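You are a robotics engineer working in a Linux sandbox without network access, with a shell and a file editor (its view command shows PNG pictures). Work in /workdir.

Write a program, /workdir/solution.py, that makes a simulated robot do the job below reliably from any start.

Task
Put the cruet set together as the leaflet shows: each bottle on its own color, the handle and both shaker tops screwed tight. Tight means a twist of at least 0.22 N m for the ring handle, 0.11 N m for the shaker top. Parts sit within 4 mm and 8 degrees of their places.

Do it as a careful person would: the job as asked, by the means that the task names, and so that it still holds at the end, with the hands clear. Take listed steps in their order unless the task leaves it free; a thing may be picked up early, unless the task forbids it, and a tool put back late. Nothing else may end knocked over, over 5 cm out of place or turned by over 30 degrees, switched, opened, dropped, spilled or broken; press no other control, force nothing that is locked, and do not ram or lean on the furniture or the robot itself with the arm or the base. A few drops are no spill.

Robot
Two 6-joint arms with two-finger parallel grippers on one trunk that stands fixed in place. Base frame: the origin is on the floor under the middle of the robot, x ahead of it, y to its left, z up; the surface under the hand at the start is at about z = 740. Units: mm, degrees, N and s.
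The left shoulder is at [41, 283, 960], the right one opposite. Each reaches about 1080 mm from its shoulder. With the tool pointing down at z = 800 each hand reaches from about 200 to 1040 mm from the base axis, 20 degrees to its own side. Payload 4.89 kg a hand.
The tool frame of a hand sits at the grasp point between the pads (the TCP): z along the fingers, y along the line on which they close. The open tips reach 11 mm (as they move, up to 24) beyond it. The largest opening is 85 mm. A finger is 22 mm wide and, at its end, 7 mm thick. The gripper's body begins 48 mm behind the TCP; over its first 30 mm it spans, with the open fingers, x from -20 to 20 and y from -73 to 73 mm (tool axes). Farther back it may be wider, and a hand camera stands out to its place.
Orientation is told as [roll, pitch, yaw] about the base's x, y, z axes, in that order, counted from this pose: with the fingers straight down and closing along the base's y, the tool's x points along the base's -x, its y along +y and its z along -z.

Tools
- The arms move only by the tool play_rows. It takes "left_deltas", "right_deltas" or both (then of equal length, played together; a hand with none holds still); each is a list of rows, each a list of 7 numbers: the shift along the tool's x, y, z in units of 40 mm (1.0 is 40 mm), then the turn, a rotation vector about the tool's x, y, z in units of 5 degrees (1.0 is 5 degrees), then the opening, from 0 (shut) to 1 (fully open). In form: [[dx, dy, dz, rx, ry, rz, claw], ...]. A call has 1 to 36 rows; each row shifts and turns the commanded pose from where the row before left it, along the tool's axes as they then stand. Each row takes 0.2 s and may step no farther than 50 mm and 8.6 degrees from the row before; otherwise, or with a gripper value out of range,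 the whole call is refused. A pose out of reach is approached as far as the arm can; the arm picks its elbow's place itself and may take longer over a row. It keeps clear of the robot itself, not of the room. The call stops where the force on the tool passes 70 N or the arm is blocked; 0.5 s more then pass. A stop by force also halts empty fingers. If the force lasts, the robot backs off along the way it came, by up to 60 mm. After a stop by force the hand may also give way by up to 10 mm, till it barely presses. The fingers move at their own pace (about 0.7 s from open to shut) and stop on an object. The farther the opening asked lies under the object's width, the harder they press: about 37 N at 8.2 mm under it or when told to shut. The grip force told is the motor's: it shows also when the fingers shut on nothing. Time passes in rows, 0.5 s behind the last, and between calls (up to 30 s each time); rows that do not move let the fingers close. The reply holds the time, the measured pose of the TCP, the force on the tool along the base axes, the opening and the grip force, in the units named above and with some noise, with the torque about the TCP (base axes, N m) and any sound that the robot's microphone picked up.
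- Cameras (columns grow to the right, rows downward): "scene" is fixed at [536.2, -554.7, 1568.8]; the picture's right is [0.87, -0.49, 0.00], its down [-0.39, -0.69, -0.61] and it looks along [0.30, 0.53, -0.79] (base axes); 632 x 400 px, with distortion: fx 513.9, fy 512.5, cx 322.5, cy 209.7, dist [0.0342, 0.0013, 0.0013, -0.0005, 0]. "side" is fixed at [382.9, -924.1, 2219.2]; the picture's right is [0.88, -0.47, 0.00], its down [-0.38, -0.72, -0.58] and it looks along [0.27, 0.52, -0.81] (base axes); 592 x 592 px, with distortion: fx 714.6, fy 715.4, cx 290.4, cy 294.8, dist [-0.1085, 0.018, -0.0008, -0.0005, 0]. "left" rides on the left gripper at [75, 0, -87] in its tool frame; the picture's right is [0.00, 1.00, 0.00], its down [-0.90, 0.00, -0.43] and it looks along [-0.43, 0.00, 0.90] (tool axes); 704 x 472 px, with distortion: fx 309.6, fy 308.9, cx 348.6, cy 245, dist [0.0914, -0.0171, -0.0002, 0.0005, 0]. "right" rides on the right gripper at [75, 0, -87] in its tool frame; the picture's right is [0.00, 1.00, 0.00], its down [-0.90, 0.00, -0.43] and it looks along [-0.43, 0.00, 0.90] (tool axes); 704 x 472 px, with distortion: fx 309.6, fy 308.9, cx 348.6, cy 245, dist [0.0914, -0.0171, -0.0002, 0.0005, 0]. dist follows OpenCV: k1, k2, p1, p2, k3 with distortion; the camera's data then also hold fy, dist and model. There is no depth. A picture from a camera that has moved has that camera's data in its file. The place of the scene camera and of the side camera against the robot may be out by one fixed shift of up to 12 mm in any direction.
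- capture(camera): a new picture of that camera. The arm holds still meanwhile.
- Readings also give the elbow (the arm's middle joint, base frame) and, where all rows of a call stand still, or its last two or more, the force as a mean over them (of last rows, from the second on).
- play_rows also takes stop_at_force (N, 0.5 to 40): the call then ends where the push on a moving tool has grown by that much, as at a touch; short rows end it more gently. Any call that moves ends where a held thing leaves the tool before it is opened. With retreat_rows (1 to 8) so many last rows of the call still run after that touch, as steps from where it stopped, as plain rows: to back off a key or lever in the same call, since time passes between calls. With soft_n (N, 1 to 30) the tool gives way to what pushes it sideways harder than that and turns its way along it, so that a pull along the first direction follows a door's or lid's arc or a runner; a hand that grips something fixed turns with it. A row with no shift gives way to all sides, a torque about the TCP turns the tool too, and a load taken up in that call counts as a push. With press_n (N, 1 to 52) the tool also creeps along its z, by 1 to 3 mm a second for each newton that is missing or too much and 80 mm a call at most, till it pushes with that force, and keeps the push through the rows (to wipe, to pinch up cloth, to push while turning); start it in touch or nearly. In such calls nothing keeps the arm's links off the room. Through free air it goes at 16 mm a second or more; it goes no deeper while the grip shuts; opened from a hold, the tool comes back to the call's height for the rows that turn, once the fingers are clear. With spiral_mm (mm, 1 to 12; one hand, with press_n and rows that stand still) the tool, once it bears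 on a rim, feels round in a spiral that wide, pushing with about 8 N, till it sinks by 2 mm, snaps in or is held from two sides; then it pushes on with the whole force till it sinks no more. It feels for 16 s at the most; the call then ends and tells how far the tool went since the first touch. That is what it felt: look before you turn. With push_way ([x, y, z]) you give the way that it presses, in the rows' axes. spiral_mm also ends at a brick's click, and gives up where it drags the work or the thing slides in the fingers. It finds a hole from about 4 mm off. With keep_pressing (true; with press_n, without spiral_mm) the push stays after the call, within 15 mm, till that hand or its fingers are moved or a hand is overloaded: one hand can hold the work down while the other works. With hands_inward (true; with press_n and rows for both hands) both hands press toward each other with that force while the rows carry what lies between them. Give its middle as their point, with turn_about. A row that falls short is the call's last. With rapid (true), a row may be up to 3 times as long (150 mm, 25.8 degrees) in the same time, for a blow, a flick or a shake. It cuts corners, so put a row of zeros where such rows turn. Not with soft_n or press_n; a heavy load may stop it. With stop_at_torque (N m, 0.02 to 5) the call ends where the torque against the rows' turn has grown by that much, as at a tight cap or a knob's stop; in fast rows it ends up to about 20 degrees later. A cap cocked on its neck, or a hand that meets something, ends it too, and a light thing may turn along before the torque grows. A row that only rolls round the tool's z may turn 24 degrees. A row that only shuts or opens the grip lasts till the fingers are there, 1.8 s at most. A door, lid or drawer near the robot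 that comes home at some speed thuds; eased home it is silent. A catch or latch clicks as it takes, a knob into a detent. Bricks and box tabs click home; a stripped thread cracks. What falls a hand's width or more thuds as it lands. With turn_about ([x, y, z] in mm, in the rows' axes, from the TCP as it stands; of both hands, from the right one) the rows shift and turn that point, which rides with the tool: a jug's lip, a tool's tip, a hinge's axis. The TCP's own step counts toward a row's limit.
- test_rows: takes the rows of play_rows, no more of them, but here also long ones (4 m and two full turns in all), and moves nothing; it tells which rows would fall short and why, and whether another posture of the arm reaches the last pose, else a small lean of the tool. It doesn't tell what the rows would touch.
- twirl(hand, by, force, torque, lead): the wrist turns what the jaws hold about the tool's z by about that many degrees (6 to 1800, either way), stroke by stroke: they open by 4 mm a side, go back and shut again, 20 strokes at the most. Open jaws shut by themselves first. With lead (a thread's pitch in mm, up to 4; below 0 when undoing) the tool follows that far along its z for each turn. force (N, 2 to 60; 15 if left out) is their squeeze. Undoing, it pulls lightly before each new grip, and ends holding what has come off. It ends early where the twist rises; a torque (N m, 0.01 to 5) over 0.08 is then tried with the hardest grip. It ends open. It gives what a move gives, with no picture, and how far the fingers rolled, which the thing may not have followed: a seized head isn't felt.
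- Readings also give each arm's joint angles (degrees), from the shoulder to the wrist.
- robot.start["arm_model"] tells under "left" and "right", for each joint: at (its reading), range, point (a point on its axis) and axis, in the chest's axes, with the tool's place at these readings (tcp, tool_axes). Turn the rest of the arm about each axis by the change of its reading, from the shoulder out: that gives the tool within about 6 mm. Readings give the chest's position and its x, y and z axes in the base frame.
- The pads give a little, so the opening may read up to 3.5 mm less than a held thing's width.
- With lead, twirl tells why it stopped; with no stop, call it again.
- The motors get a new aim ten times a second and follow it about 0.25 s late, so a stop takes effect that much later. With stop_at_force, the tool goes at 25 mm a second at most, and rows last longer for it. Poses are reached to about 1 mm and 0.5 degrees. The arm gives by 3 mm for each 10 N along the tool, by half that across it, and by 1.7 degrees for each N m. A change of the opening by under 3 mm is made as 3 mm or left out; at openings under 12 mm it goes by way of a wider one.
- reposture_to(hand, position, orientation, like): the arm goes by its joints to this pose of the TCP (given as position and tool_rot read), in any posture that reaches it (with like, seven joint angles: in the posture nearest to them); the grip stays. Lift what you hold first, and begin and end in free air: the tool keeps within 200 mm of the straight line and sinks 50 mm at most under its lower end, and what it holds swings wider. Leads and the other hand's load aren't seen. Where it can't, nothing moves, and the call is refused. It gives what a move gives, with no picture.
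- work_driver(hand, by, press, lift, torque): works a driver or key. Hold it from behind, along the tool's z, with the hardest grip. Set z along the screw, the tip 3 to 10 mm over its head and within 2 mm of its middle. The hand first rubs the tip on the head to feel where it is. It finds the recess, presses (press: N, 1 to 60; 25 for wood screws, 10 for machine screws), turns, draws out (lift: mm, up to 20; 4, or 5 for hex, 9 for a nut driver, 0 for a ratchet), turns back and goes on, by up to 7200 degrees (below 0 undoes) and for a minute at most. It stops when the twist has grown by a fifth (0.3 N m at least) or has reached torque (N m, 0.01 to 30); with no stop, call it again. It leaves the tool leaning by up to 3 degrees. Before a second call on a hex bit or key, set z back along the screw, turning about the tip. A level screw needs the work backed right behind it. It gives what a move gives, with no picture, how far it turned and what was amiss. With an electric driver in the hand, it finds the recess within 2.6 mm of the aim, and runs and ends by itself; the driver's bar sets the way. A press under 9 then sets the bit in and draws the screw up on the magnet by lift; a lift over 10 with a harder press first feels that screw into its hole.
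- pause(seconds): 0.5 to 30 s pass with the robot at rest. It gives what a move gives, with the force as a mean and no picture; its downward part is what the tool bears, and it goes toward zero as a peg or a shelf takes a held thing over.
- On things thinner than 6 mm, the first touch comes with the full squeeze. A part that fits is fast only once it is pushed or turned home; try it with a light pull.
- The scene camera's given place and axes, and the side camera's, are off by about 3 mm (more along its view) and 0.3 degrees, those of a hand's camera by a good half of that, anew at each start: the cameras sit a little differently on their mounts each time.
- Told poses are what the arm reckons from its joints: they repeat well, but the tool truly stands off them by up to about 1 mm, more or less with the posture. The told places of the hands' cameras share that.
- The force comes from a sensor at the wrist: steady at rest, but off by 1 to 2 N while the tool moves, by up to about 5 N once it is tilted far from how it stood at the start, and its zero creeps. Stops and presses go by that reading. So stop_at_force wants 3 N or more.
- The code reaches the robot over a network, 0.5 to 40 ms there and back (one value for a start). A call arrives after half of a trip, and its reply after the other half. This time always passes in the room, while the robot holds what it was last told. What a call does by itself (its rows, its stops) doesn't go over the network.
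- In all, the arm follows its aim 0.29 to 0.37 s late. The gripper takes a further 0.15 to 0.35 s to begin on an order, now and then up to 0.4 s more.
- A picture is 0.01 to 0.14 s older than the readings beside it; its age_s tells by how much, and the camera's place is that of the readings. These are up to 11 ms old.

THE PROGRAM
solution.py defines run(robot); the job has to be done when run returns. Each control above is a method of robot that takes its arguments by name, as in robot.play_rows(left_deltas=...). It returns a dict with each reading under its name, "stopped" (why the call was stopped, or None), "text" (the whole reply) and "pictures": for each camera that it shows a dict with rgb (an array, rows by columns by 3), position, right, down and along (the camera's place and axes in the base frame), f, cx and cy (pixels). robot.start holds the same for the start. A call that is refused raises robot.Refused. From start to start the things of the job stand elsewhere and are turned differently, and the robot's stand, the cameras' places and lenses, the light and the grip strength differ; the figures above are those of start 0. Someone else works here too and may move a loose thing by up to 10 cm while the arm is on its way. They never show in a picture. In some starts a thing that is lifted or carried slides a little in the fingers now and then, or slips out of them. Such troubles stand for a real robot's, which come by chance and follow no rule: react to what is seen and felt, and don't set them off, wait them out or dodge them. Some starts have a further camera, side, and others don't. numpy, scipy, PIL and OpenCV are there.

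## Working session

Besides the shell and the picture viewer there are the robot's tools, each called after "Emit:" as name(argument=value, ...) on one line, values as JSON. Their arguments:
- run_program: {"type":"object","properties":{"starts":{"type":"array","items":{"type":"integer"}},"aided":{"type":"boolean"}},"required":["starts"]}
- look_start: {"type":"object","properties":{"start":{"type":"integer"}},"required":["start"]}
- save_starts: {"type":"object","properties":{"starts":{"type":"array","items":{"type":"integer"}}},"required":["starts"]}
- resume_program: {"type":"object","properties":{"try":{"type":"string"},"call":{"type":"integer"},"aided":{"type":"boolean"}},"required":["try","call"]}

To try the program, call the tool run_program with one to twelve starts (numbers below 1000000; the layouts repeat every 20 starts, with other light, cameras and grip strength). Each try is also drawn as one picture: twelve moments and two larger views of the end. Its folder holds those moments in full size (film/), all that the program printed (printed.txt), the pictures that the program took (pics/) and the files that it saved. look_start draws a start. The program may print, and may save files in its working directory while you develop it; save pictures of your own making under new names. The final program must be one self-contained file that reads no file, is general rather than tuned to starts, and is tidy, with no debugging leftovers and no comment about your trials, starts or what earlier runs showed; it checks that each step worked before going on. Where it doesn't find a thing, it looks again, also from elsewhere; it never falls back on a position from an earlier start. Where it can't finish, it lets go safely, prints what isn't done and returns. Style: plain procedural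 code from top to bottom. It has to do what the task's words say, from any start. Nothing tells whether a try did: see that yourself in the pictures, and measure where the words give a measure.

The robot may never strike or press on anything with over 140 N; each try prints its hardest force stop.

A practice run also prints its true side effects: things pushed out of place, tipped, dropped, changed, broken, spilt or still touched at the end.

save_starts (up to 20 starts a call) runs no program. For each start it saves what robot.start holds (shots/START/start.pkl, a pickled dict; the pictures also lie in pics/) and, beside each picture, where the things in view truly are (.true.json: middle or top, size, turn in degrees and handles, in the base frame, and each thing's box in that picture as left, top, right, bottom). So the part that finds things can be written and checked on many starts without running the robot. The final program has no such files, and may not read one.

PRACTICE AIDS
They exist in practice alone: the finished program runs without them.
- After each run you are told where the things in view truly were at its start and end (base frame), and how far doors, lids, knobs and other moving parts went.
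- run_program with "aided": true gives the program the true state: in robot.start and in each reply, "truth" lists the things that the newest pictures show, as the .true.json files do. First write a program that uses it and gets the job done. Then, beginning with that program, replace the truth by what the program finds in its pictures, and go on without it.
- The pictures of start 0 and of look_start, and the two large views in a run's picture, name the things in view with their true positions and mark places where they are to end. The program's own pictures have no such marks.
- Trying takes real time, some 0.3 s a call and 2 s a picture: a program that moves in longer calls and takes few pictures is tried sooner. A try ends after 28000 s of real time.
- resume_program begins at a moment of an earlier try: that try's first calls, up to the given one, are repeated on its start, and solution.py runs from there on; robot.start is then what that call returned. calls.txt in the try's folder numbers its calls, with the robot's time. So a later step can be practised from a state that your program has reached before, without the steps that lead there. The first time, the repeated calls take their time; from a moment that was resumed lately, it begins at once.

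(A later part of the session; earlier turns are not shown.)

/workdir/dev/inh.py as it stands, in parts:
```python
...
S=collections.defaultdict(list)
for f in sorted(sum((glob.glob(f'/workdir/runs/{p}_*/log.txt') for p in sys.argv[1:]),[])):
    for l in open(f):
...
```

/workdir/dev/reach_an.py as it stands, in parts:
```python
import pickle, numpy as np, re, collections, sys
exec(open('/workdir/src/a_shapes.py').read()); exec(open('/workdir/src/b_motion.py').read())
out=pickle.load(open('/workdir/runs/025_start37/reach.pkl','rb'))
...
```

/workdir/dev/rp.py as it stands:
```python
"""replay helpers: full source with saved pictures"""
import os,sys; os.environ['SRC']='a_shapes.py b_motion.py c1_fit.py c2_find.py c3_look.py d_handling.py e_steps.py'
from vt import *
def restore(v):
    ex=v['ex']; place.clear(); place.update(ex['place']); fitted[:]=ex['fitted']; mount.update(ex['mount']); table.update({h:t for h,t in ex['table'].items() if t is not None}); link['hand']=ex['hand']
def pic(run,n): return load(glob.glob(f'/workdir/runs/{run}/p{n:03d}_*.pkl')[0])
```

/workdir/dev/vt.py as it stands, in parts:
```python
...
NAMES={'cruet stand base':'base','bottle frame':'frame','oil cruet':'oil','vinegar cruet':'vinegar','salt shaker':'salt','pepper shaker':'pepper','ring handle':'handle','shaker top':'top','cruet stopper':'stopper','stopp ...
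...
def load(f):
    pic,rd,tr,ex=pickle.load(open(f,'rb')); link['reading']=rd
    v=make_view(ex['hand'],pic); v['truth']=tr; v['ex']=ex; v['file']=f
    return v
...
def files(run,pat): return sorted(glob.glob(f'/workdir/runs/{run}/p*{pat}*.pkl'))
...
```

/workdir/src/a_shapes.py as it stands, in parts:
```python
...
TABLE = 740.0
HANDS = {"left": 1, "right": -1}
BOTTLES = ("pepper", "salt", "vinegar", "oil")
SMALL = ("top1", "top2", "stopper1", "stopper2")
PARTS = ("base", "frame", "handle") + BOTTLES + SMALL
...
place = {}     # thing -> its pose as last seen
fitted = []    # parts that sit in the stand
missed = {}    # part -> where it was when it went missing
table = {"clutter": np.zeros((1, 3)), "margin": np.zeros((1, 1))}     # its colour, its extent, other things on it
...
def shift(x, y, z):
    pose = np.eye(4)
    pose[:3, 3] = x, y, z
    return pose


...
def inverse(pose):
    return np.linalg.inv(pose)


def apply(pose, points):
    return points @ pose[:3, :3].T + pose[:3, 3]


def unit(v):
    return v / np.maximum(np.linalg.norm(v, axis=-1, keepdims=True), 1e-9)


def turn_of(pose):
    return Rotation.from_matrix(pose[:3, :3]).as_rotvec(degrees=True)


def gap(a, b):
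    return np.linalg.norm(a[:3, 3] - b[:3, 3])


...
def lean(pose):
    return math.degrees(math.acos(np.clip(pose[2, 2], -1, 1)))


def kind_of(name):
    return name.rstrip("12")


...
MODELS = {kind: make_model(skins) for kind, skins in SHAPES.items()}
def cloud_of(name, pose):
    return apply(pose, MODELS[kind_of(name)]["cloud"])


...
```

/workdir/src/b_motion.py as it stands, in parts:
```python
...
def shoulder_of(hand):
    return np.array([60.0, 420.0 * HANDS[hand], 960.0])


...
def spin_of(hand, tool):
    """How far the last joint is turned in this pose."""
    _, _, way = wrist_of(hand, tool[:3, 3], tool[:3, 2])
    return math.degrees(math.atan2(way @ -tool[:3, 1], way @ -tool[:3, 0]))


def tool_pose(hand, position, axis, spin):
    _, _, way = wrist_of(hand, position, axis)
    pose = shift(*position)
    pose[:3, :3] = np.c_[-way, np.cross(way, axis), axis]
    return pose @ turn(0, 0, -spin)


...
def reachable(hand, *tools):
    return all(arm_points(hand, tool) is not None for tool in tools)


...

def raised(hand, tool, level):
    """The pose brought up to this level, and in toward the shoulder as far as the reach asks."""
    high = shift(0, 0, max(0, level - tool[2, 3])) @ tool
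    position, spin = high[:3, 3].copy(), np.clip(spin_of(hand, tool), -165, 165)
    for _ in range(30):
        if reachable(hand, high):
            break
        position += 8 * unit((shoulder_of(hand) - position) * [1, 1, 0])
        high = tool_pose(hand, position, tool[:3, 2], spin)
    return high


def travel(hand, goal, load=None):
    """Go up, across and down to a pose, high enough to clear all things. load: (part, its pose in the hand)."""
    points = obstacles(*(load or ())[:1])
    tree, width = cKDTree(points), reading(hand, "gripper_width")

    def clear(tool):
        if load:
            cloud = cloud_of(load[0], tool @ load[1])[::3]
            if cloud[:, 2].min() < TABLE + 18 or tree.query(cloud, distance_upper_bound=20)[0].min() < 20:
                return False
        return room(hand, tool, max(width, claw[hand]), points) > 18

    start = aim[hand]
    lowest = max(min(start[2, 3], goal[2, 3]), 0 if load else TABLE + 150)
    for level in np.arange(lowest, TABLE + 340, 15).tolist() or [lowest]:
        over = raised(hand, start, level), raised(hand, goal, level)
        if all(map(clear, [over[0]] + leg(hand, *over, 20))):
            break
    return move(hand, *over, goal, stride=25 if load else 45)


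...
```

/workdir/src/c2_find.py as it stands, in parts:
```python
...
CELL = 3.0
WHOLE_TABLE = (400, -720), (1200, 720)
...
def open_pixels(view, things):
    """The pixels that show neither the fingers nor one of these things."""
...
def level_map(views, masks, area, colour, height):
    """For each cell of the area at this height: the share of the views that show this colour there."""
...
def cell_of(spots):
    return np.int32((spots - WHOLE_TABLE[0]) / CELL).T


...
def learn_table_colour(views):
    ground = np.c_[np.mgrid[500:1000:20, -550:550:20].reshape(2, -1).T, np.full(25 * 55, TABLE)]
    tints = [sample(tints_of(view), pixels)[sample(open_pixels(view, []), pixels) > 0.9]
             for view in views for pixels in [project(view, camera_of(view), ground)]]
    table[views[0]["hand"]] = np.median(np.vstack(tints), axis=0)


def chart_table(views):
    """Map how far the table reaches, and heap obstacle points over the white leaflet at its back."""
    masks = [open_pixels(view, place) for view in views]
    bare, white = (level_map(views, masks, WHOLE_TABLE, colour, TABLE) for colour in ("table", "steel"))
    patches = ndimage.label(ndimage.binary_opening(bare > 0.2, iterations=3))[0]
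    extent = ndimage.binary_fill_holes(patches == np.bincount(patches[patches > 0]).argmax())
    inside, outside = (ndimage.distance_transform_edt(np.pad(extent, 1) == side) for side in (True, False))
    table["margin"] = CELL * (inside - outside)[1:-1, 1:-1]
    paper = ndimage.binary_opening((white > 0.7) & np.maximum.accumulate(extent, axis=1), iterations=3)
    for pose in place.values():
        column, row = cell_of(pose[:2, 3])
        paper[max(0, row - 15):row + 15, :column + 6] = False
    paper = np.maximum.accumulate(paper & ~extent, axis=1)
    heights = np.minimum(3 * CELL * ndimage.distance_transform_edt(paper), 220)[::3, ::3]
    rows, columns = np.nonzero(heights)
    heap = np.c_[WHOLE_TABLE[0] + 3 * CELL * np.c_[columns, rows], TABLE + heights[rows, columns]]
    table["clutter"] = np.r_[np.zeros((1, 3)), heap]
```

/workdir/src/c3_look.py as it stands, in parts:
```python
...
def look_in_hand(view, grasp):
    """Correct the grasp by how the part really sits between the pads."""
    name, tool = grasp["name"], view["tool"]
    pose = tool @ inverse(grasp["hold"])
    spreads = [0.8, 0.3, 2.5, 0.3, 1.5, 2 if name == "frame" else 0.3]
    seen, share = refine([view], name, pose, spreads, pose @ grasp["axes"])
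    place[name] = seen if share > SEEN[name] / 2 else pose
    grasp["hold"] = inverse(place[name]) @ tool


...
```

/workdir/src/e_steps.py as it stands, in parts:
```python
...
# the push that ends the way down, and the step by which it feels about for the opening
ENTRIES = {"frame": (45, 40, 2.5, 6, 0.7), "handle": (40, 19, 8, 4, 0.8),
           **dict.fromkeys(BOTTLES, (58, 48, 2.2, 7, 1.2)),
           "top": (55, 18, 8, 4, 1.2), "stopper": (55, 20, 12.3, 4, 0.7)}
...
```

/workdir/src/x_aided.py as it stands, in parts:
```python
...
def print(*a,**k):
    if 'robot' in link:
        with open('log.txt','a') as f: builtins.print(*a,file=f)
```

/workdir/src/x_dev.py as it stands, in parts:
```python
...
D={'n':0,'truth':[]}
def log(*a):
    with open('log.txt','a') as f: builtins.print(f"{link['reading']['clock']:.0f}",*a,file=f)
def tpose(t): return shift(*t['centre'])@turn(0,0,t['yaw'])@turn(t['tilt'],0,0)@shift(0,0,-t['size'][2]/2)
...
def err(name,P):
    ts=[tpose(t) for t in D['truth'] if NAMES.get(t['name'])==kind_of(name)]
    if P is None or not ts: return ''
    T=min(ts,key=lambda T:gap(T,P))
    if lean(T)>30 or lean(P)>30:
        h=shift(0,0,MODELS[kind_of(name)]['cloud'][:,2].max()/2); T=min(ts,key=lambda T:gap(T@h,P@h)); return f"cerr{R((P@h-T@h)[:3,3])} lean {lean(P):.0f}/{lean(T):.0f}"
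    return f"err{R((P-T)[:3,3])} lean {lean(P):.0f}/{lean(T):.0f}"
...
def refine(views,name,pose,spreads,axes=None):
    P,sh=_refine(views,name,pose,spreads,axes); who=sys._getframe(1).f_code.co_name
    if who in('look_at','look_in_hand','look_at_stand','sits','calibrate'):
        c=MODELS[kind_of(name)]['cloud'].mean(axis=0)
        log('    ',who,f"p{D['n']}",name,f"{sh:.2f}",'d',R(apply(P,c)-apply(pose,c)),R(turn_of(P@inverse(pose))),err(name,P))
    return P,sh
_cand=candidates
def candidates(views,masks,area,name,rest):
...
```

```bash
cd /workdir; export OMP_NUM_THREADS=1; python3 - <<'E'
def sub(path, old, new):
    s=open(path).read(); assert s.count(old)==1,(path,old,s.count(old)); open(path,'w').write(s.replace(old,new))
s=open('src/b_motion.py').read()
a=s.index('def raised('); b=s.index('def travel(')
s=s[:a]+'''def raised(hand, tool, level):
    """The pose brought up to this level, and toward or away from the shoulder as far as the reach asks."""
    high = shift(0, 0, max(0, level - tool[2, 3])) @ tool
    inward, spin = unit((shoulder_of(hand) - high[:3, 3]) * [1, 1, 0]), np.clip(spin_of(hand, tool), -165, 165)
    for length, way in product(range(0, 250, 8), (1, -1)):
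        pose = tool_pose(hand, high[:3, 3] + way * length * inward, tool[:3, 2], spin) if length else high
        if reachable(hand, pose):
            return pose
    return high


'''+s[b:]
open('src/b_motion.py','w').write(s)
E
cd dev; cat > t2.py <<'E'
from rp import *
import collections
def lih(view,grasp):
    name,tool=grasp['name'],view['tool']; pose=tool@inverse(grasp['hold'])
    spreads=[0.8,0.3,2.5,0.3,1.5,2 if name=='frame' else 0.3]
    return pose,[refine([view],name,shift(0,0,-s)@pose,spreads,pose@grasp['axes']) for s in (0,7,14,21)]
R=[]
for run in sorted(glob.glob('/workdir/runs/0[12][049]_*/')):
    run=run.split('/')[-2]
    if run[:3] not in('019','020','024'): continue
    for f in files(run,'take_aim')+files(run,'put_down'):
        v=load(f); restore(v); g=v['ex']['extra']; name=g['name']
        if name=='base' or (name in SMALL and hash(f)%3): continue
        pose,fits=lih(v,g)
        if lean(pose)>30: continue
        ts=[tpose(t) for t in v['truth'] if NAMES.get(t['name'])==kind_of(name)]
        if not ts: continue
        T=min(ts,key=lambda T:gap(T,pose))
        R.append((f,name,(T-pose)[2,3],lean(T),[(sh,(P-T)[:3,3],(P-pose)[2,3]) for P,sh in fits]))
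pickle.dump(R,open('/tmp/lih.pkl','wb')); print(len(R))
E
time python3 t2.py
```

```text
374
real	0m45.531s
user	0m44.797s
sys	0m1.513s
```

```bash
cd /workdir/dev; cat > t3.py <<'E'
import pickle,numpy as np
np.set_printoptions(suppress=True,precision=1,linewidth=200)
R=pickle.load(open('/tmp/lih.pkl','rb'))
for f,name,dz,ln,fits in R:
    sh=np.array([x[0] for x in fits]); k=sh.argmax()
    if abs(dz)>4 or (k and abs(fits[k][2]-fits[0][2])>1.5) or sh[1:][[abs(x[2]-fits[0][2])>2 for x in fits[1:]]].max(initial=0)>0.85*sh[0]:
        print(f[14:32],name,f'dz {dz:.1f} lean {ln:.0f}',' | '.join(f'{s:.2f} {d:.0f} e{e[2]:.0f}' for s,e,d in fits))
E
python3 t3.py
```

```text
019_start13/p036_t handle dz 0.7 lean 0 0.39 -2 e-2 | 0.36 -5 e-5 | 0.28 -10 e-11 | 0.16 -21 e-21
019_start14/p025_t handle dz -0.5 lean 0 0.38 -2 e-2 | 0.36 -4 e-4 | 0.23 -10 e-10 | 0.11 -22 e-21
019_start14/p040_t vinegar dz -4.6 lean 3 0.45 -4 e1 | 0.43 -5 e-0 | 0.24 -13 e-8 | 0.23 -18 e-13
019_start15/p028_t handle dz 0.7 lean 0 0.38 -1 e-2 | 0.34 -4 e-5 | 0.24 -11 e-11 | 0.11 -21 e-21
019_start15/p037_t vinegar dz 0.4 lean 1 0.42 -0 e-1 | 0.40 -3 e-3 | 0.28 -8 e-9 | 0.27 -18 e-19
019_start17/p020_t frame dz -6.1 lean 0 0.60 -6 e-0 | 0.60 -6 e-0 | 0.60 -6 e-0 | 0.24 -12 e-6
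019_start17/p027_t handle dz -11.6 lean 1 0.26 -3 e8 | 0.38 -10 e2 | 0.38 -12 e-1 | 0.29 -18 e-6
019_start17/p028_t handle dz -7.6 lean 1 0.22 -3 e5 | 0.24 -6 e2 | 0.22 -12 e-5 | 0.14 -21 e-14
019_start17/p029_t handle dz -4.7 lean 1 0.26 -2 e3 | 0.24 -7 e-2 | 0.24 -10 e-5 | 0.18 -21 e-17
019_start17/p030_t handle dz -2.1 lean 1 0.32 -0 e2 | 0.31 -6 e-3 | 0.21 -16 e-14 | 0.20 -21 e-19
019_start20/p038_t handle dz 0.1 lean 0 0.44 -1 e-1 | 0.40 -4 e-4 | 0.27 -9 e-9 | 0.13 -20 e-20
019_start22/p029_t handle dz -1.5 lean 2 0.36 -3 e-1 | 0.35 -5 e-4 | 0.23 -12 e-10 | 0.14 -21 e-19
019_start22/p021_p handle dz -1.1 lean 1 0.25 -1 e0 | 0.22 -4 e-3 | 0.18 -10 e-9 | 0.11 -18 e-17
019_start25/p031_t handle dz 1.1 lean 0 0.45 -0 e-1 | 0.40 -3 e-4 | 0.14 -14 e-15 | 0.15 -21 e-22
019_start25/p034_t pepper dz -7.3 lean 3 0.39 -6 e2 | 0.39 -6 e1 | 0.41 -6 e1 | 0.19 -19 e-12
019_start25/p029_p handle dz -1.2 lean 1 0.32 -0 e1 | 0.28 -3 e-2 | 0.23 -8 e-7 | 0.14 -19 e-18
019_start26/p020_t frame dz -4.3 lean 0 0.58 -4 e0 | 0.58 -4 e0 | 0.58 -4 e0 | 0.21 -24 e-19
019_start26/p025_t handle dz 0.1 lean 0 0.42 -1 e-1 | 0.37 -4 e-4 | 0.23 -10 e-10 | 0.14 -20 e-20
019_start26/p031_t salt dz -4.2 lean 2 0.56 -4 e1 | 0.57 -4 e0 | 0.27 -16 e-12 | 0.27 -17 e-13
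019_start26/p044_t oil dz 0.4 lean 0 0.38 -0 e-1 | 0.40 -4 e-4 | 0.25 -7 e-8 | 0.20 -19 e-20
019_start26/p041_p oil dz -19.5 lean 5 0.07 1 e20 | 0.15 -11 e8 | 0.20 -15 e5 | 0.30 -19 e1
019_start26/p042_p oil dz -11.6 lean 1 0.37 -9 e2 | 0.43 -11 e1 | 0.44 -12 e-0 | 0.35 -18 e-6
019_start27/p026_t handle dz -1.4 lean 0 0.38 -2 e-0 | 0.35 -6 e-4 | 0.30 -11 e-9 | 0.23 -21 e-20
019_start27/p041_p vinegar dz -0.9 lean 0 0.40 -2 e-1 | 0.36 -13 e-12 | 0.39 -13 e-13 | 0.38 -14 e-14
019_start39/p030_t handle dz -1.0 lean 0 0.32 -2 e-1 | 0.33 -5 e-4 | 0.24 -11 e-10 | 0.13 -21 e-20
020_start28/p027_t handle dz -22.8 lean 3 0.14 1 e24 | 0.14 -9 e14 | 0.14 -16 e7 | 0.14 -18 e4
020_start28/p028_t handle dz -1.3 lean 4 0.26 -0 e1 | 0.24 -5 e-3 | 0.12 -14 e-13 | 0.06 -21 e-19
020_start28/p029_t handle dz -1.1 lean 4 0.28 -1 e0 | 0.24 -5 e-4 | 0.15 -11 e-10 | 0.13 -21 e-20
020_start28/p030_t handle dz -0.7 lean 3 0.30 -1 e-0 | 0.33 -6 e-6 | 0.12 -15 e-15 | 0.12 -20 e-20
020_start32/p026_t handle dz 0.7 lean 0 0.45 -1 e-2 | 0.39 -5 e-5 | 0.30 -10 e-10 | 0.09 -22 e-22
020_start33/p028_t handle dz 0.3 lean 0 0.45 -1 e-2 | 0.41 -4 e-4 | 0.21 -10 e-11 | 0.12 -22 e-22
020_start34/p025_t handle dz -0.0 lean 0 0.40 -1 e-1 | 0.39 -4 e-4 | 0.20 -14 e-14 | 0.20 -20 e-20
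020_start34/p034_t handle dz -0.4 lean 0 0.38 -2 e-1 | 0.37 -5 e-4 | 0.25 -11 e-11 | 0.21 -20 e-19
020_start35/p028_t handle dz -6.6 lean 1 0.28 -5 e1 | 0.29 -8 e-1 | 0.26 -12 e-5 | 0.20 -18 e-11
020_start35/p029_t handle dz -0.6 lean 0 0.36 0 e1 | 0.36 -5 e-4 | 0.24 -9 e-9 | 0.12 -21 e-20
020_start35/p038_t vinegar dz -0.2 lean 0 0.42 0 e0 | 0.40 -2 e-2 | 0.25 -8 e-8 | 0.19 -18 e-18
020_start36/p037_t handle dz 0.3 lean 0 0.41 -2 e-2 | 0.39 -5 e-5 | 0.25 -11 e-11 | 0.11 -23 e-23
020_start37/p028_t handle dz 0.3 lean 1 0.39 -2 e-2 | 0.36 -4 e-5 | 0.18 -11 e-11 | 0.13 -22 e-22
020_start37/p038_p vinegar dz 17.1 lean 36 0.06 -0 e-17 | 0.07 -5 e-22 | 0.06 -6 e-23 | 0.07 -20 e-37
020_start38/p027_t handle dz 0.3 lean 0 0.50 -1 e-1 | 0.46 -4 e-4 | 0.26 -9 e-10 | 0.18 -20 e-20
020_start38/p037_p vinegar dz 4.3 lean 18 0.05 2 e-2 | 0.08 -8 e-13 | 0.07 -11 e-15 | 0.03 -19 e-23
020_start41/p026_t handle dz -0.2 lean 0 0.47 -1 e-1 | 0.41 -4 e-3 | 0.18 -14 e-14 | 0.17 -20 e-20
020_start42/p027_t handle dz -0.1 lean 0 0.39 -2 e-2 | 0.36 -4 e-4 | 0.24 -11 e-10 | 0.20 -22 e-22
024_start28/p031_t handle dz -0.5 lean 0 0.40 -2 e-1 | 0.35 -4 e-3 | 0.20 -10 e-10 | 0.10 -21 e-21
024_start28/p043_t pepper dz -5.0 lean 3 0.39 -4 e1 | 0.41 -5 e0 | 0.42 -5 e-0 | 0.23 -19 e-14
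024_start28/p056_t oil dz -4.2 lean 2 0.39 -4 e-0 | 0.41 -5 e-1 | 0.38 -5 e-1 | 0.14 -23 e-18
024_start29/p036_t handle dz -0.6 lean 0 0.41 -2 e-2 | 0.40 -5 e-4 | 0.25 -11 e-10 | 0.13 -23 e-22
024_start34/p027_t handle dz 0.2 lean 0 0.42 -1 e-1 | 0.37 -4 e-4 | 0.21 -14 e-14 | 0.18 -19 e-19
024_start35/p027_t frame dz -4.1 lean 0 0.59 -5 e-0 | 0.59 -5 e-0 | 0.17 -14 e-10 | 0.18 -21 e-17
024_start35/p034_t handle dz -5.4 lean 1 0.31 -4 e1 | 0.31 -7 e-1 | 0.25 -12 e-7 | 0.15 -21 e-15
024_start35/p052_t vinegar dz 0.4 lean 1 0.46 0 e-0 | 0.44 -2 e-3 | 0.25 -8 e-9 | 0.23 -19 e-19
024_start36/p049_t vinegar dz -0.8 lean 0 0.45 -0 e0 | 0.45 -2 e-1 | 0.38 -5 e-5 | 0.23 -19 e-18
024_start37/p036_t handle dz -0.2 lean 0 0.36 0 e1 | 0.33 -4 e-3 | 0.16 -14 e-14 | 0.12 -22 e-22
024_start42/p023_t handle dz -0.3 lean 0 0.44 -1 e-1 | 0.38 -4 e-4 | 0.20 -10 e-10 | 0.15 -21 e-21
024_start42/p044_t oil dz -4.4 lean 2 0.41 -3 e1 | 0.43 -4 e1 | 0.28 -12 e-8 | 0.24 -14 e-10
024_start52/p039_t pepper dz -4.7 lean 3 0.57 -5 e-0 | 0.56 -5 e-1 | 0.55 -5 e-1 | 0.23 -19 e-15
024_start52/p045_t vinegar dz -3.4 lean 0 0.42 -1 e3 | 0.50 -4 e-1 | 0.35 -10 e-7 | 0.21 -21 e-18
024_start53/p027_t handle dz -0.5 lean 0 0.31 -2 e-1 | 0.29 -6 e-5 | 0.27 -11 e-11 | 0.21 -21 e-20
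024_start54/p025_t handle dz -0.4 lean 0 0.35 -1 e-1 | 0.33 -4 e-4 | 0.25 -10 e-10 | 0.15 -20 e-19
024_start58/p040_t handle dz -0.5 lean 0 0.32 -2 e-1 | 0.31 -4 e-4 | 0.19 -10 e-10 | 0.11 -21 e-21
024_start58/p049_t vinegar dz -15.9 lean 1 0.15 -1 e15 | 0.48 -16 e0 | 0.52 -16 e-0 | 0.44 -16 e-0
024_start58/p050_t vinegar dz -14.7 lean 1 0.18 -0 e14 | 0.47 -14 e0 | 0.50 -15 e-0 | 0.51 -15 e-0
024_start58/p083_t stopper1 dz 0.1 lean 1 0.33 -1 e-1 | 0.34 -2 e-2 | 0.16 -12 e-12 | 0.12 -19 e-20
024_start58/p038_p handle dz -2.0 lean 1 0.20 -2 e0 | 0.19 -4 e-2 | 0.22 -12 e-10 | 0.13 -18 e-16
024_start59/p025_t handle dz -0.3 lean 0 0.34 -2 e-2 | 0.33 -5 e-5 | 0.20 -11 e-11 | 0.15 -20 e-20
024_start59/p065_t stopper1 dz -0.2 lean 0 0.43 -0 e-0 | 0.44 -2 e-2 | 0.19 -10 e-10 | 0.12 -20 e-20
```

```bash
cd /workdir; python3 - <<'E'
def sub(path, old, new):
    s=open(path).read(); assert s.count(old)==1,(path,old,s.count(old)); open(path,'w').write(s.replace(old,new))
sub('src/c3_look.py','''    """Correct the grasp by how the part really sits between the pads."""
    name, tool = grasp["name"], view["tool"]
    pose = tool @ inverse(grasp["hold"])
    spreads = [0.8, 0.3, 2.5, 0.3, 1.5, 2 if name == "frame" else 0.3]
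    seen, share = refine([view], name, pose, spreads, pose @ grasp["axes"])
    place[name] = seen if share > SEEN[name] / 2 else pose
    grasp["hold"] = inverse(place[name]) @ tool
''','''    """Correct the grasp by how the part really sits between the pads. It may have slid down in them."""
    name, tool = grasp["name"], view["tool"]
    pose = place[name] = tool @ inverse(grasp["hold"])
    spreads, to_beat = [0.8, 0.3, 2.5, 0.3, 1.5, 2 if name == "frame" else 0.3], SEEN[name] / 2
    for slide in (0, 7, 14, 21):
        seen, share = refine([view], name, shift(0, 0, -slide) @ pose, spreads, pose @ grasp["axes"])
        if share > to_beat:
            place[name], to_beat = seen, share + 0.05
    grasp["hold"] = inverse(place[name]) @ tool
''')
sub('src/e_steps.py','''ENTRIES = {"frame": (45, 40, 2.5, 6, 0.7), "handle": (40, 19, 8, 4, 0.8),
           **dict.fromkeys(BOTTLES, (58, 48, 2.2, 7, 1.2)),''','''ENTRIES = {"frame": (48, 40, 2.5, 6, 0.7), "handle": (40, 19, 8, 4, 0.8),
           **dict.fromkeys(BOTTLES, (66, 48, 2.2, 7, 1.2)),''')
sub('src/x_dev.py','''    if who in('look_at','look_in_hand','look_at_stand','sits','calibrate'):''','''    if who=='look_in_hand': D.setdefault('lih',[]).append(round(sh,2))
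    if who in('look_at','look_at_stand','sits','calibrate'):''')
sub('src/x_dev.py','''_cand=candidates''','''_lih=look_in_hand
def look_in_hand(view,g):
    name=g['name']; pose=view['tool']@inverse(g['hold']); _lih(view,g); P=place[name]; c=MODELS[kind_of(name)]['cloud'].mean(axis=0); L=D.pop('lih')
    log('    ','look_in_hand',f"p{D['n']}",name,f"{max(L):.2f}",'d',R(apply(P,c)-apply(pose,c)),R(turn_of(P@inverse(pose))),err(name,P),L)
_cand=candidates''')
E
cd dev; cat > t3.py <<'E'
import pickle,numpy as np
R=pickle.load(open('/tmp/lih.pkl','rb'))
SEEN={'frame':.4,'handle':.16}
for f,name,dz,ln,fits in R:
    tb=SEEN.get(name,.22)/2; k=None
    for i,x in enumerate(fits):
        if x[0]>tb: k,tb=i,x[0]+.05
    if k!=0: print(f[14:32],name,f'dz {dz:.1f} lean {ln:.0f} pick {k}',' | '.join(f'{s:.2f} {d:.0f} e{e[2]:.0f}' for s,e,d in fits))
E
python3 t3.py
```

```text
019_start17/p027_t handle dz -11.6 lean 1 pick 1 0.26 -3 e8 | 0.38 -10 e2 | 0.38 -12 e-1 | 0.29 -18 e-6
019_start26/p041_p oil dz -19.5 lean 5 pick 3 0.07 1 e20 | 0.15 -11 e8 | 0.20 -15 e5 | 0.30 -19 e1
019_start26/p042_p oil dz -11.6 lean 1 pick 1 0.37 -9 e2 | 0.43 -11 e1 | 0.44 -12 e-0 | 0.35 -18 e-6
020_start37/p038_p vinegar dz 17.1 lean 36 pick None 0.06 -0 e-17 | 0.07 -5 e-22 | 0.06 -6 e-23 | 0.07 -20 e-37
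020_start38/p037_p vinegar dz 4.3 lean 18 pick None 0.05 2 e-2 | 0.08 -8 e-13 | 0.07 -11 e-15 | 0.03 -19 e-23
024_start52/p045_t vinegar dz -3.4 lean 0 pick 1 0.42 -1 e3 | 0.50 -4 e-1 | 0.35 -10 e-7 | 0.21 -21 e-18
024_start58/p049_t vinegar dz -15.9 lean 1 pick 1 0.15 -1 e15 | 0.48 -16 e0 | 0.52 -16 e-0 | 0.44 -16 e-0
024_start58/p050_t vinegar dz -14.7 lean 1 pick 1 0.18 -0 e14 | 0.47 -14 e0 | 0.50 -15 e-0 | 0.51 -15 e-0
```

```bash
cd /workdir/dev; ls -la; head -50 dt.py; echo ----; head -60 lying.py; ls ../shots | tr '\n' ' '
```

```text
total 1420
drwxr-xr-x 2 agent agent   4096 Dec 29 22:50 .
drwxr-xr-x 9 agent agent   4096 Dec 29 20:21 ..
-rwxr-xr-x 1 agent agent    212 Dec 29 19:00 build.sh
-rw-r--r-- 1 agent agent   1126 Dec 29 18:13 dims.json
-rw-r--r-- 1 agent agent   6803 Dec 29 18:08 dims.py
-rw-r--r-- 1 agent agent   1995 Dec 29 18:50 dt.py
-rw-r--r-- 1 agent agent    965 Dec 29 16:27 explore1.py
-rw-r--r-- 1 agent agent    420 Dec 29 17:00 explore10.py
-rw-r--r-- 1 agent agent   1712 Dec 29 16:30 explore2.py
-rw-r--r-- 1 agent agent   1706 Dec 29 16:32 explore3.py
-rw-r--r-- 1 agent agent   1411 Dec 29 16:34 explore4.py
-rw-r--r-- 1 agent agent   1457 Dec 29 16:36 explore5.py
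-rw-r--r-- 1 agent agent    769 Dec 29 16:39 explore6.py
-rw-r--r-- 1 agent agent    752 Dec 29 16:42 explore7.py
-rw-r--r-- 1 agent agent   1829 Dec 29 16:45 explore8.py
-rw-r--r-- 1 agent agent    680 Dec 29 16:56 explore9.py
-rw-r--r-- 1 agent agent    721 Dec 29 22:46 inh.py
-rw-r--r-- 1 agent agent    749 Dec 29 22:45 ins.py
-rw-r--r-- 1 agent agent   1781 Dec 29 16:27 lib0.py
-rw-r--r-- 1 agent agent   3151 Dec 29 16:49 lib1.py
-rw-r--r-- 1 agent agent    614 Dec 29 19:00 lint.py
-rw-r--r-- 1 agent agent   2234 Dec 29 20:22 lying.py
-rw-r--r-- 1 agent agent 569698 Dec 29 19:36 m1.png
-rw-r--r-- 1 agent agent 745930 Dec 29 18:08 m2.png
-rw-r--r-- 1 agent agent    650 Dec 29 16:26 mont.py
-rw-r--r-- 1 agent agent   1453 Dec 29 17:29 plantest.py
-rw-r--r-- 1 agent agent    779 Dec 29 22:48 reach_an.py
-rw-r--r-- 1 agent agent    486 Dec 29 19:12 rp.py
-rw-r--r-- 1 agent agent    526 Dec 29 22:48 t1.py
-rw-r--r-- 1 agent agent   1003 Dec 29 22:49 t2.py
-rw-r--r-- 1 agent agent    363 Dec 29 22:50 t3.py
-rw-r--r-- 1 agent agent   1678 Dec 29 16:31 viz.py
-rw-r--r-- 1 agent agent   3437 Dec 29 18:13 vt.py
import os,sys; os.environ['SRC']='a_shapes.py b_motion.py c1_fit.py c2_find.py'
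from vt import *
def settint(vs):
    for h in HANDS: learn_table_colour([v for v in vs if v['hand']==h])
def alltruth(vs):
    T={}
    for v in vs:
        for t in v['truth']:
            k=NAMES.get(t['name'])
            if k: T[k,tuple(t['centre'])]=tpose(t)
    return [(k[0],p) for k,p in T.items()]
if __name__=='__main__':
  for r in sys.argv[1:]:
    run='015_start'+r; vs=[load(f) for f in files(run,'survey')[:8]]; settint(vs); tr=alltruth(vs); place.clear()
    out=[]
    for name in ('oil','pepper','vinegar','base','frame','salt','holder','handle','top1','top2','stopper1','stopper2'):
        link['log']=[]
        T=locate(vs,WHOLE_TABLE,name); q=max([s*sh for n,l,s,sh,P in link['log']]+[0])
        if T is not None: place[name]=T
        def good(T): return any(k==kind_of(name) and gap(P,T)<8 and abs(lean(P)-lean(T))<15 for k,P in tr)
        bad,bl,bP=max([(s*sh,l,P) for n,l,s,sh,P in link['log'] if not good(P)]+[(0,0,np.eye(4))],key=lambda x:x[0])
        k,P=min(tr,key=lambda kp:gap(kp[1],bP)); why=f"({bl}{k[:4] if gap(P,bP)<60 else bP[:2,3].round()})" if bad>0.55*q else ''
        sc=[s for n,l,s,sh,P in link['log'] if P is T]+[0]
        out.append(f"{name[:4]} {sc[0]*100:.0f}:{q*100:.0f}/{bad*100:.0f}{why}"+('' if T is not None and good(T) else ' WRONG'))
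        if name=='base':
            P=[P for k,P in tr if k=='base'][0]
            if angle(P,T)>3: out.append('YAW')
    print(r,' '.join(out),flush=True)
    chart_table(vs); masks=[open_pixels(v,place) for v in vs]
    bare,white=(level_map(vs,masks,WHOLE_TABLE,c,TABLE) for c in('table','steel'))
    H=np.zeros_like(bare); c=table['clutter'][1:]; ij=np.int32((c[:,:2]-WHOLE_TABLE[0])/CELL); H[ij[:,1],ij[:,0]]=0.3+(c[:,2]-TABLE)/300
    im=np.uint8(255*np.clip(np.dstack([white,bare*.7,cv2.dilate(H,np.ones((3,3)))]),0,1)); im[(table['margin']>0)&(table['margin']<4)]=255
    cv2.imwrite(f'/tmp/chart{r}.png',im)
----
"""test set of dropped small parts: groups of views with the truth"""
import sys; sys.path.insert(0,'/workdir/dev')
from rp import *
import vt
def groups(pat='019_*'):
    out=[]
    for d in sorted(glob.glob('/workdir/runs/'+pat)):
        run=os.path.basename(d); fs=sorted(glob.glob(d+'/p*_*.pkl')); cur=[]; seen=set()
        tags=[os.path.basename(f)[5:-4] for f in fs]
        i=0
        while i<len(fs):
            j=i
            while j<len(fs) and tags[j]==tags[i] and j-i<(3 if tags[i]=='find' else 8): j+=1
            if tags[i] in('find','survey') and i>8:
                T={}
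                for f in fs[i:j]:
                    for t in pickle.load(open(f,'rb'))[2]:
                        k=NAMES.get(t['name'])
                        if k in('top','stopper') and t['tilt']>30 and t['centre'][2]>700: T[(k,round(t['centre'][0]/5),round(t['centre'][1]/5))]=t
                for key,t in T.items():
                    if (key,tags[i]) not in seen:
                        seen.add((key,tags[i])); out.append((run,tags[i],fs[i:j],key[0],t))
            i=j
    return out
def centre(k,P): return apply(P,np.array([0,0,11 if k=='top' else 20.5]))
if __name__=='__main__':
    G=groups(); pickle.dump(G,open('/tmp/G.pkl','wb'))
    for run,tag,fs,k,t in G:
        vs=[load(f) for f in fs]; restore(vs[-1]); c=np.array(t['centre'],float)
        for n in list(place):
            if kind_of(n)==k and n not in fitted: del place[n]
        masks=[open_pixels(v,place) for v in vs]; res=[]
        for rest in rest_poses(k):
            out=[]
            for yaw in range(0,360,30) if 30<lean(rest)<150 else [0]:
                P=turn(0,0,yaw)@rest; P[:2,3]+=c[:2]-centre(k,P)[:2]; P[2,3]+=TABLE
                bv=best_views(vs,masks,k+'1',P)
                Q,sh=refine(bv,k+'1',P,[3,3,0,0,0,10]); out.append((sh,Q))
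            out.sort(key=lambda o:-o[0]); Q=out[0][1]
            fl=[o[0] for o in out if o[1][:3,2]@Q[:3,2]<0.7]
            ye=(np.degrees(np.arctan2(Q[1,2],Q[0,2]))+90-t['yaw']+90)%180-90
            res.append(f"{lean(rest):.0f}:{out[0][0]:.2f}"+(f"(other {max(fl):.2f}, ye {ye:.0f}, e {(centre(k,Q)-c)[:2].round(1)})" if fl else ''))
        print(run[4:],tag,k,t['tilt'],*res,flush=True)
0 1 10 11 12 13 14 15 16 17 18 19 2 3 4 5 6 7 8 9 
```

```bash
cd /workdir/dev; export OMP_NUM_THREADS=1; cat > lay.py <<'E'
from rp import *
import json
# layouts and table charts from logged runs
L={}
for d in sorted(glob.glob('/workdir/runs/01[5-9]_*')+glob.glob('/workdir/runs/02[04]_*'),reverse=True):
    run=os.path.basename(d); k=int(run.split('start')[1])%20
    fs=files(run,'survey')[:8]
    if k in L or len(fs)<8: continue
    vs=[load(f) for f in fs]; T={}
    for v in vs:
        for t in v['truth']:
            if NAMES.get(t['name']): T[NAMES[t['name']],tuple(t['centre'])]=tpose(t)
    place.clear(); fitted.clear(); missed.clear()
    for (n,_),P in T.items():
        if n in('top','stopper'): n+='2' if n+'1' in place else '1'
        place[n]=P
    if len([n for n in place if n!='holder'])!=11 or len(T)!=len(place): continue
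    for h in HANDS: learn_table_colour([v for v in vs if v['hand']==h])
    chart_table(vs); L[k]=(dict(place),table['margin'].copy(),table['clutter'].copy())
    gaps=sorted((cKDTree(cloud_of(a,place[a])[:,:2]).query(cloud_of(b,place[b])[:,:2])[0].min(),a,b) for a in place for b in place if a<b)
    c=table['clutter'][1:]; m=table['margin']>0; r,cc=np.nonzero(m)
    print(k,'gap',[(round(g),a,b) for g,a,b in gaps[:2]],'leaf y',c[:,1].min(),c[:,1].max(),'x',c[:,0].min(),'table',400+3*cc.min(),400+3*cc.max(),-720+3*r.min(),-720+3*r.max(),'handle lean',round(lean(place['handle'])))
pickle.dump(L,open('/tmp/L.pkl','wb'))
for n in PARTS:
    P=np.array([l[0][n][:2,3] for l in L.values()]); print(n,P.min(0),P.max(0))
E
time python3 lay.py
```

```text
19 gap [(26, 'holder', 'stopper1'), (32, 'base', 'handle')] leaf y -117.0 315.0 x 1003.0 table 457 1195 -651 663 handle lean 97
18 gap [(43, 'top1', 'vinegar'), (46, 'salt', 'top1')] leaf y -90.0 342.0 x 1030.0 table 457 1195 -546 717 handle lean 97
14 gap [(35, 'holder', 'stopper1'), (37, 'oil', 'vinegar')] leaf y -45.0 378.0 x 1030.0 table 457 1195 -552 717 handle lean 97
13 gap [(47, 'salt', 'top1'), (50, 'salt', 'vinegar')] leaf y -207.0 252.0 x 1003.0 table 457 1195 -552 717 handle lean 97
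12 gap [(38, 'oil', 'top1'), (53, 'holder', 'stopper2')] leaf y -108.0 315.0 x 1057.0 table 457 1195 -552 717 handle lean 97
2 gap [(32, 'frame', 'salt'), (42, 'pepper', 'top1')] leaf y -162.0 270.0 x 1030.0 table 457 1195 -501 717 handle lean 97
17 gap [(36, 'holder', 'stopper2'), (47, 'base', 'frame')] leaf y -216.0 243.0 x 1003.0 table 457 1195 -549 717 handle lean 97
16 gap [(31, 'frame', 'holder'), (37, 'base', 'salt')] leaf y -252.0 189.0 x 1039.0 table 457 1195 -648 660 handle lean 97
15 gap [(28, 'oil', 'salt'), (35, 'holder', 'stopper2')] leaf y -72.0 360.0 x 1030.0 table 457 1195 -552 717 handle lean 97
9 gap [(25, 'top1', 'top2'), (33, 'handle', 'stopper1')] leaf y -207.0 234.0 x 1021.0 table 457 1195 -603 717 handle lean 97
8 gap [(33, 'base', 'stopper2'), (34, 'oil', 'top1')] leaf y -126.0 288.0 x 1030.0 table 457 1195 -549 717 handle lean 97
1 gap [(24, 'base', 'oil'), (32, 'frame', 'stopper2')] leaf y -288.0 576.0 x 1012.0 table 457 1195 -720 618 handle lean 97
11 gap [(22, 'base', 'pepper'), (41, 'frame', 'pepper')] leaf y -108.0 324.0 x 1012.0 table 457 1195 -648 654 handle lean 97
7 gap [(27, 'oil', 'salt'), (32, 'base', 'handle')] leaf y -99.0 342.0 x 1021.0 table 457 1195 -504 717 handle lean 97
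6 gap [(32, 'oil', 'top1'), (35, 'top1', 'vinegar')] leaf y -270.0 684.0 x 742.0 table 457 1195 -654 717 handle lean 97
5 gap [(26, 'oil', 'top1'), (29, 'holder', 'stopper2')] leaf y 18.0 117.0 x 1066.0 table 457 1195 -720 717 handle lean 97
0 gap [(31, 'holder', 'stopper1'), (35, 'oil', 'top1')] leaf y -216.0 207.0 x 1084.0 table 466 1195 -597 708 handle lean 97
10 gap [(24, 'base', 'stopper2'), (45, 'salt', 'vinegar')] leaf y -279.0 153.0 x 1039.0 table 457 1195 -648 669 handle lean 97
4 gap [(22, 'base', 'top1'), (30, 'top1', 'top2')] leaf y -135.0 279.0 x 1048.0 table 457 1195 -603 708 handle lean 97
3 gap [(22, 'oil', 'stopper1'), (42, 'pepper', 'salt')] leaf y 9.0 441.0 x 1012.0 table 457 1195 -504 717 handle lean 97
base [ 658. -131.] [914. 216.]
frame [614.  58.] [981. 418.]
handle [ 610.55 -147.87] [999.19 526.63]
pepper [ 601. -413.] [982. 116.]
salt [ 636. -267.] [949. 201.]
vinegar [ 631. -421.] [974. 130.]
oil [ 569. -380.] [958. 311.]
top1 [ 572. -581.] [989.  73.]
top2 [ 621. -339.] [975.  38.]
stopper1 [592.  87.] [972. 557.]
stopper2 [659.  -8.] [1003.  541.]
real	0m16.705s
user	0m16.672s
sys	0m0.704s
```

```bash
cd /workdir/dev; export OMP_NUM_THREADS=1; cat > chart.py <<'E'
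from rp import *
ims=[]; rows=[]
for d in sorted(sum((glob.glob(f'/workdir/runs/{p}_*') for p in sys.argv[1].split(',')),[])):
    run=os.path.basename(d); fs=files(run,'survey')[:8]
    if len(fs)<8: continue
    vs=[load(f) for f in fs]; nxt=sorted(glob.glob(d+'/p009_*.pkl'))
    if not nxt: continue
    restore(load(nxt[0])); fitted.clear()
    T={}
    for v in vs:
        for t in v['truth']:
            if NAMES.get(t['name']): T[NAMES[t['name']],tuple(t['centre'])]=tpose(t)
    place.clear()
    for (n,_),P in T.items():
        if n in('top','stopper'): n+='2' if n+'1' in place else '1'
        place[n]=P
    for h in HANDS: learn_table_colour([v for v in vs if v['hand']==h])
    chart_table(vs); masks=[open_pixels(v,place) for v in vs]
    bare,white=(level_map(vs,masks,WHOLE_TABLE,c,TABLE) for c in('table','steel'))
    c=table['clutter'][1:]; H=np.zeros_like(bare); ij=np.int32((c[:,:2]-WHOLE_TABLE[0])/CELL); H[ij[:,1],ij[:,0]]=0.3+(c[:,2]-TABLE)/300
    im=np.uint8(255*np.clip(np.dstack([white,bare*.7,cv2.dilate(H,np.ones((3,3)))]),0,1)); im[(table['margin']>0)&(table['margin']<4)]=255
    span=np.ptp(c[:,1]) if len(c) else 0
    odd=not(400<span<480) or c[:,0].min()<990
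    if odd or '-a' in sys.argv:
        print(run,len(c),span,c[:,0].min() if len(c) else 0)
        im=np.ascontiguousarray(im); cv2.putText(im,run,(5,20),0,.6,(255,255,255),2); ims.append(im)
if ims: cv2.imwrite('/workdir/m1.png',np.vstack([np.hstack((ims[i:i+6]+[0*ims[0]]*6)[:6]) for i in range(0,min(len(ims),18),6)]))
E
python3 chart.py 015,016,017,018,019,020,024
```

```text
Traceback (most recent call last):
  File "/workdir/dev/chart.py", line 8, in <module>
    restore(load(nxt[0])); fitted.clear()
    ~~~~~~~^^^^^^^^^^^^^^
  File "/workdir/dev/rp.py", line 5, in restore
    ex=v['ex']; place.clear(); place.update(ex['place']); fitted[:]=ex['fitted']; mount.update(ex['mount']); table.update({h:t for h,t in ex['table'].items() if t is not None}); link['hand']=ex['hand']
                                                                                               ~~^^^^^^^^^
KeyError: 'mount'
```

```bash
cd /workdir/dev; export OMP_NUM_THREADS=1; sed -i 's/    restore(load(nxt\[0\])); fitted.clear()/    fitted.clear()/' chart.py; time python3 chart.py 015,016,017,018,019,020,024
```

```text
015_start1 991 882.0 1021.0
018_start21 1385 999.0 868.0
019_start16 349 234.0 1057.0
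019_start25 149 99.0 1066.0
019_start26 935 954.0 742.0
020_start41 976 864.0 1012.0
real	0m50.482s
user	0m51.798s
sys	0m1.524s
```

View /workdir/m1.png

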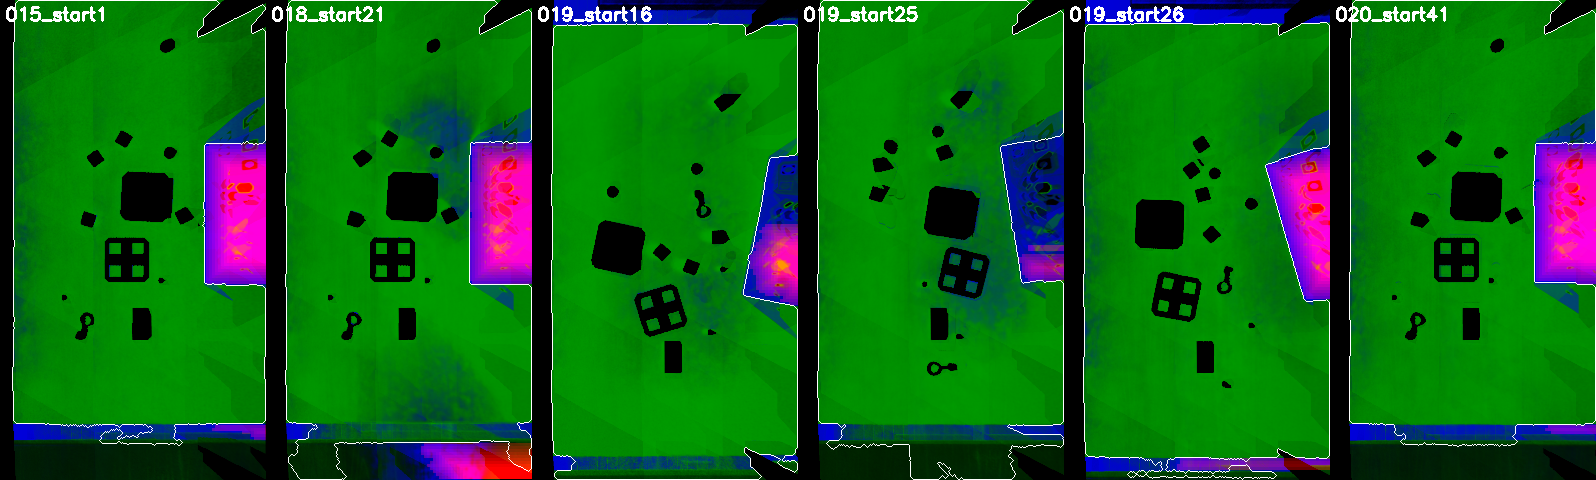

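```bash
cd /workdir; export OMP_NUM_THREADS=1; python3 - <<'E'
s=open('src/c2_find.py').read()
a=s.index('def chart_table(')
s=s[:a]+'''def chart_table(views):
    """Map how far the table reaches, and heap obstacle points over the leaflet, which hides a notch at its back."""
    bare = level_map(views, [open_pixels(view, place) for view in views], WHOLE_TABLE, "table", TABLE)
    patches = ndimage.label(ndimage.binary_opening(bare > 0.3, iterations=3))[0]
    extent = ndimage.binary_fill_holes(patches == np.bincount(patches[patches > 0]).argmax())
    inside, outside = (ndimage.distance_transform_edt(np.pad(extent, 1) == side) for side in (True, False))
    table["margin"] = CELL * (inside - outside)[1:-1, 1:-1]
    between = np.maximum.accumulate(extent, axis=0) & np.maximum.accumulate(extent[::-1], axis=0)[::-1]
    notch = ndimage.binary_opening(between & np.maximum.accumulate(extent, axis=1) & ~extent, np.ones((15, 15)))
    for pose in place.values():
        column, row = cell_of(pose[:2, 3])
        notch[max(0, row - 15):row + 15, :column + 6] = False
    notch = np.maximum.accumulate(notch, axis=1)
    heights = np.minimum(3 * CELL * ndimage.distance_transform_edt(notch), 220)[::3, ::3]
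    rows, columns = np.nonzero(heights)
    heap = np.c_[WHOLE_TABLE[0] + 3 * CELL * np.c_[columns, rows], TABLE + heights[rows, columns]]
    table["clutter"] = np.r_[np.zeros((1, 3)), heap]
'''
open('src/c2_find.py','w').write(s)
E
cd dev; sed -i 's/odd=not(400<span<480) or c\[:,0\].min()<990/odd=not(400<span<490) or c[:,0].min()<975 or run in ("018_start21","019_start16","019_start25","019_start26")/' chart.py; python3 chart.py 015,016,017,018,019,020,024
```

```text
015_start12 965 531.0 994.0
015_start5 998 504.0 1012.0
015_start7 975 432.0 841.0
018_start21 1020 432.0 1012.0
019_start16 660 423.0 1039.0
019_start25 837 423.0 1012.0
019_start26 742 441.0 1021.0
024_start53 1140 504.0 994.0
```

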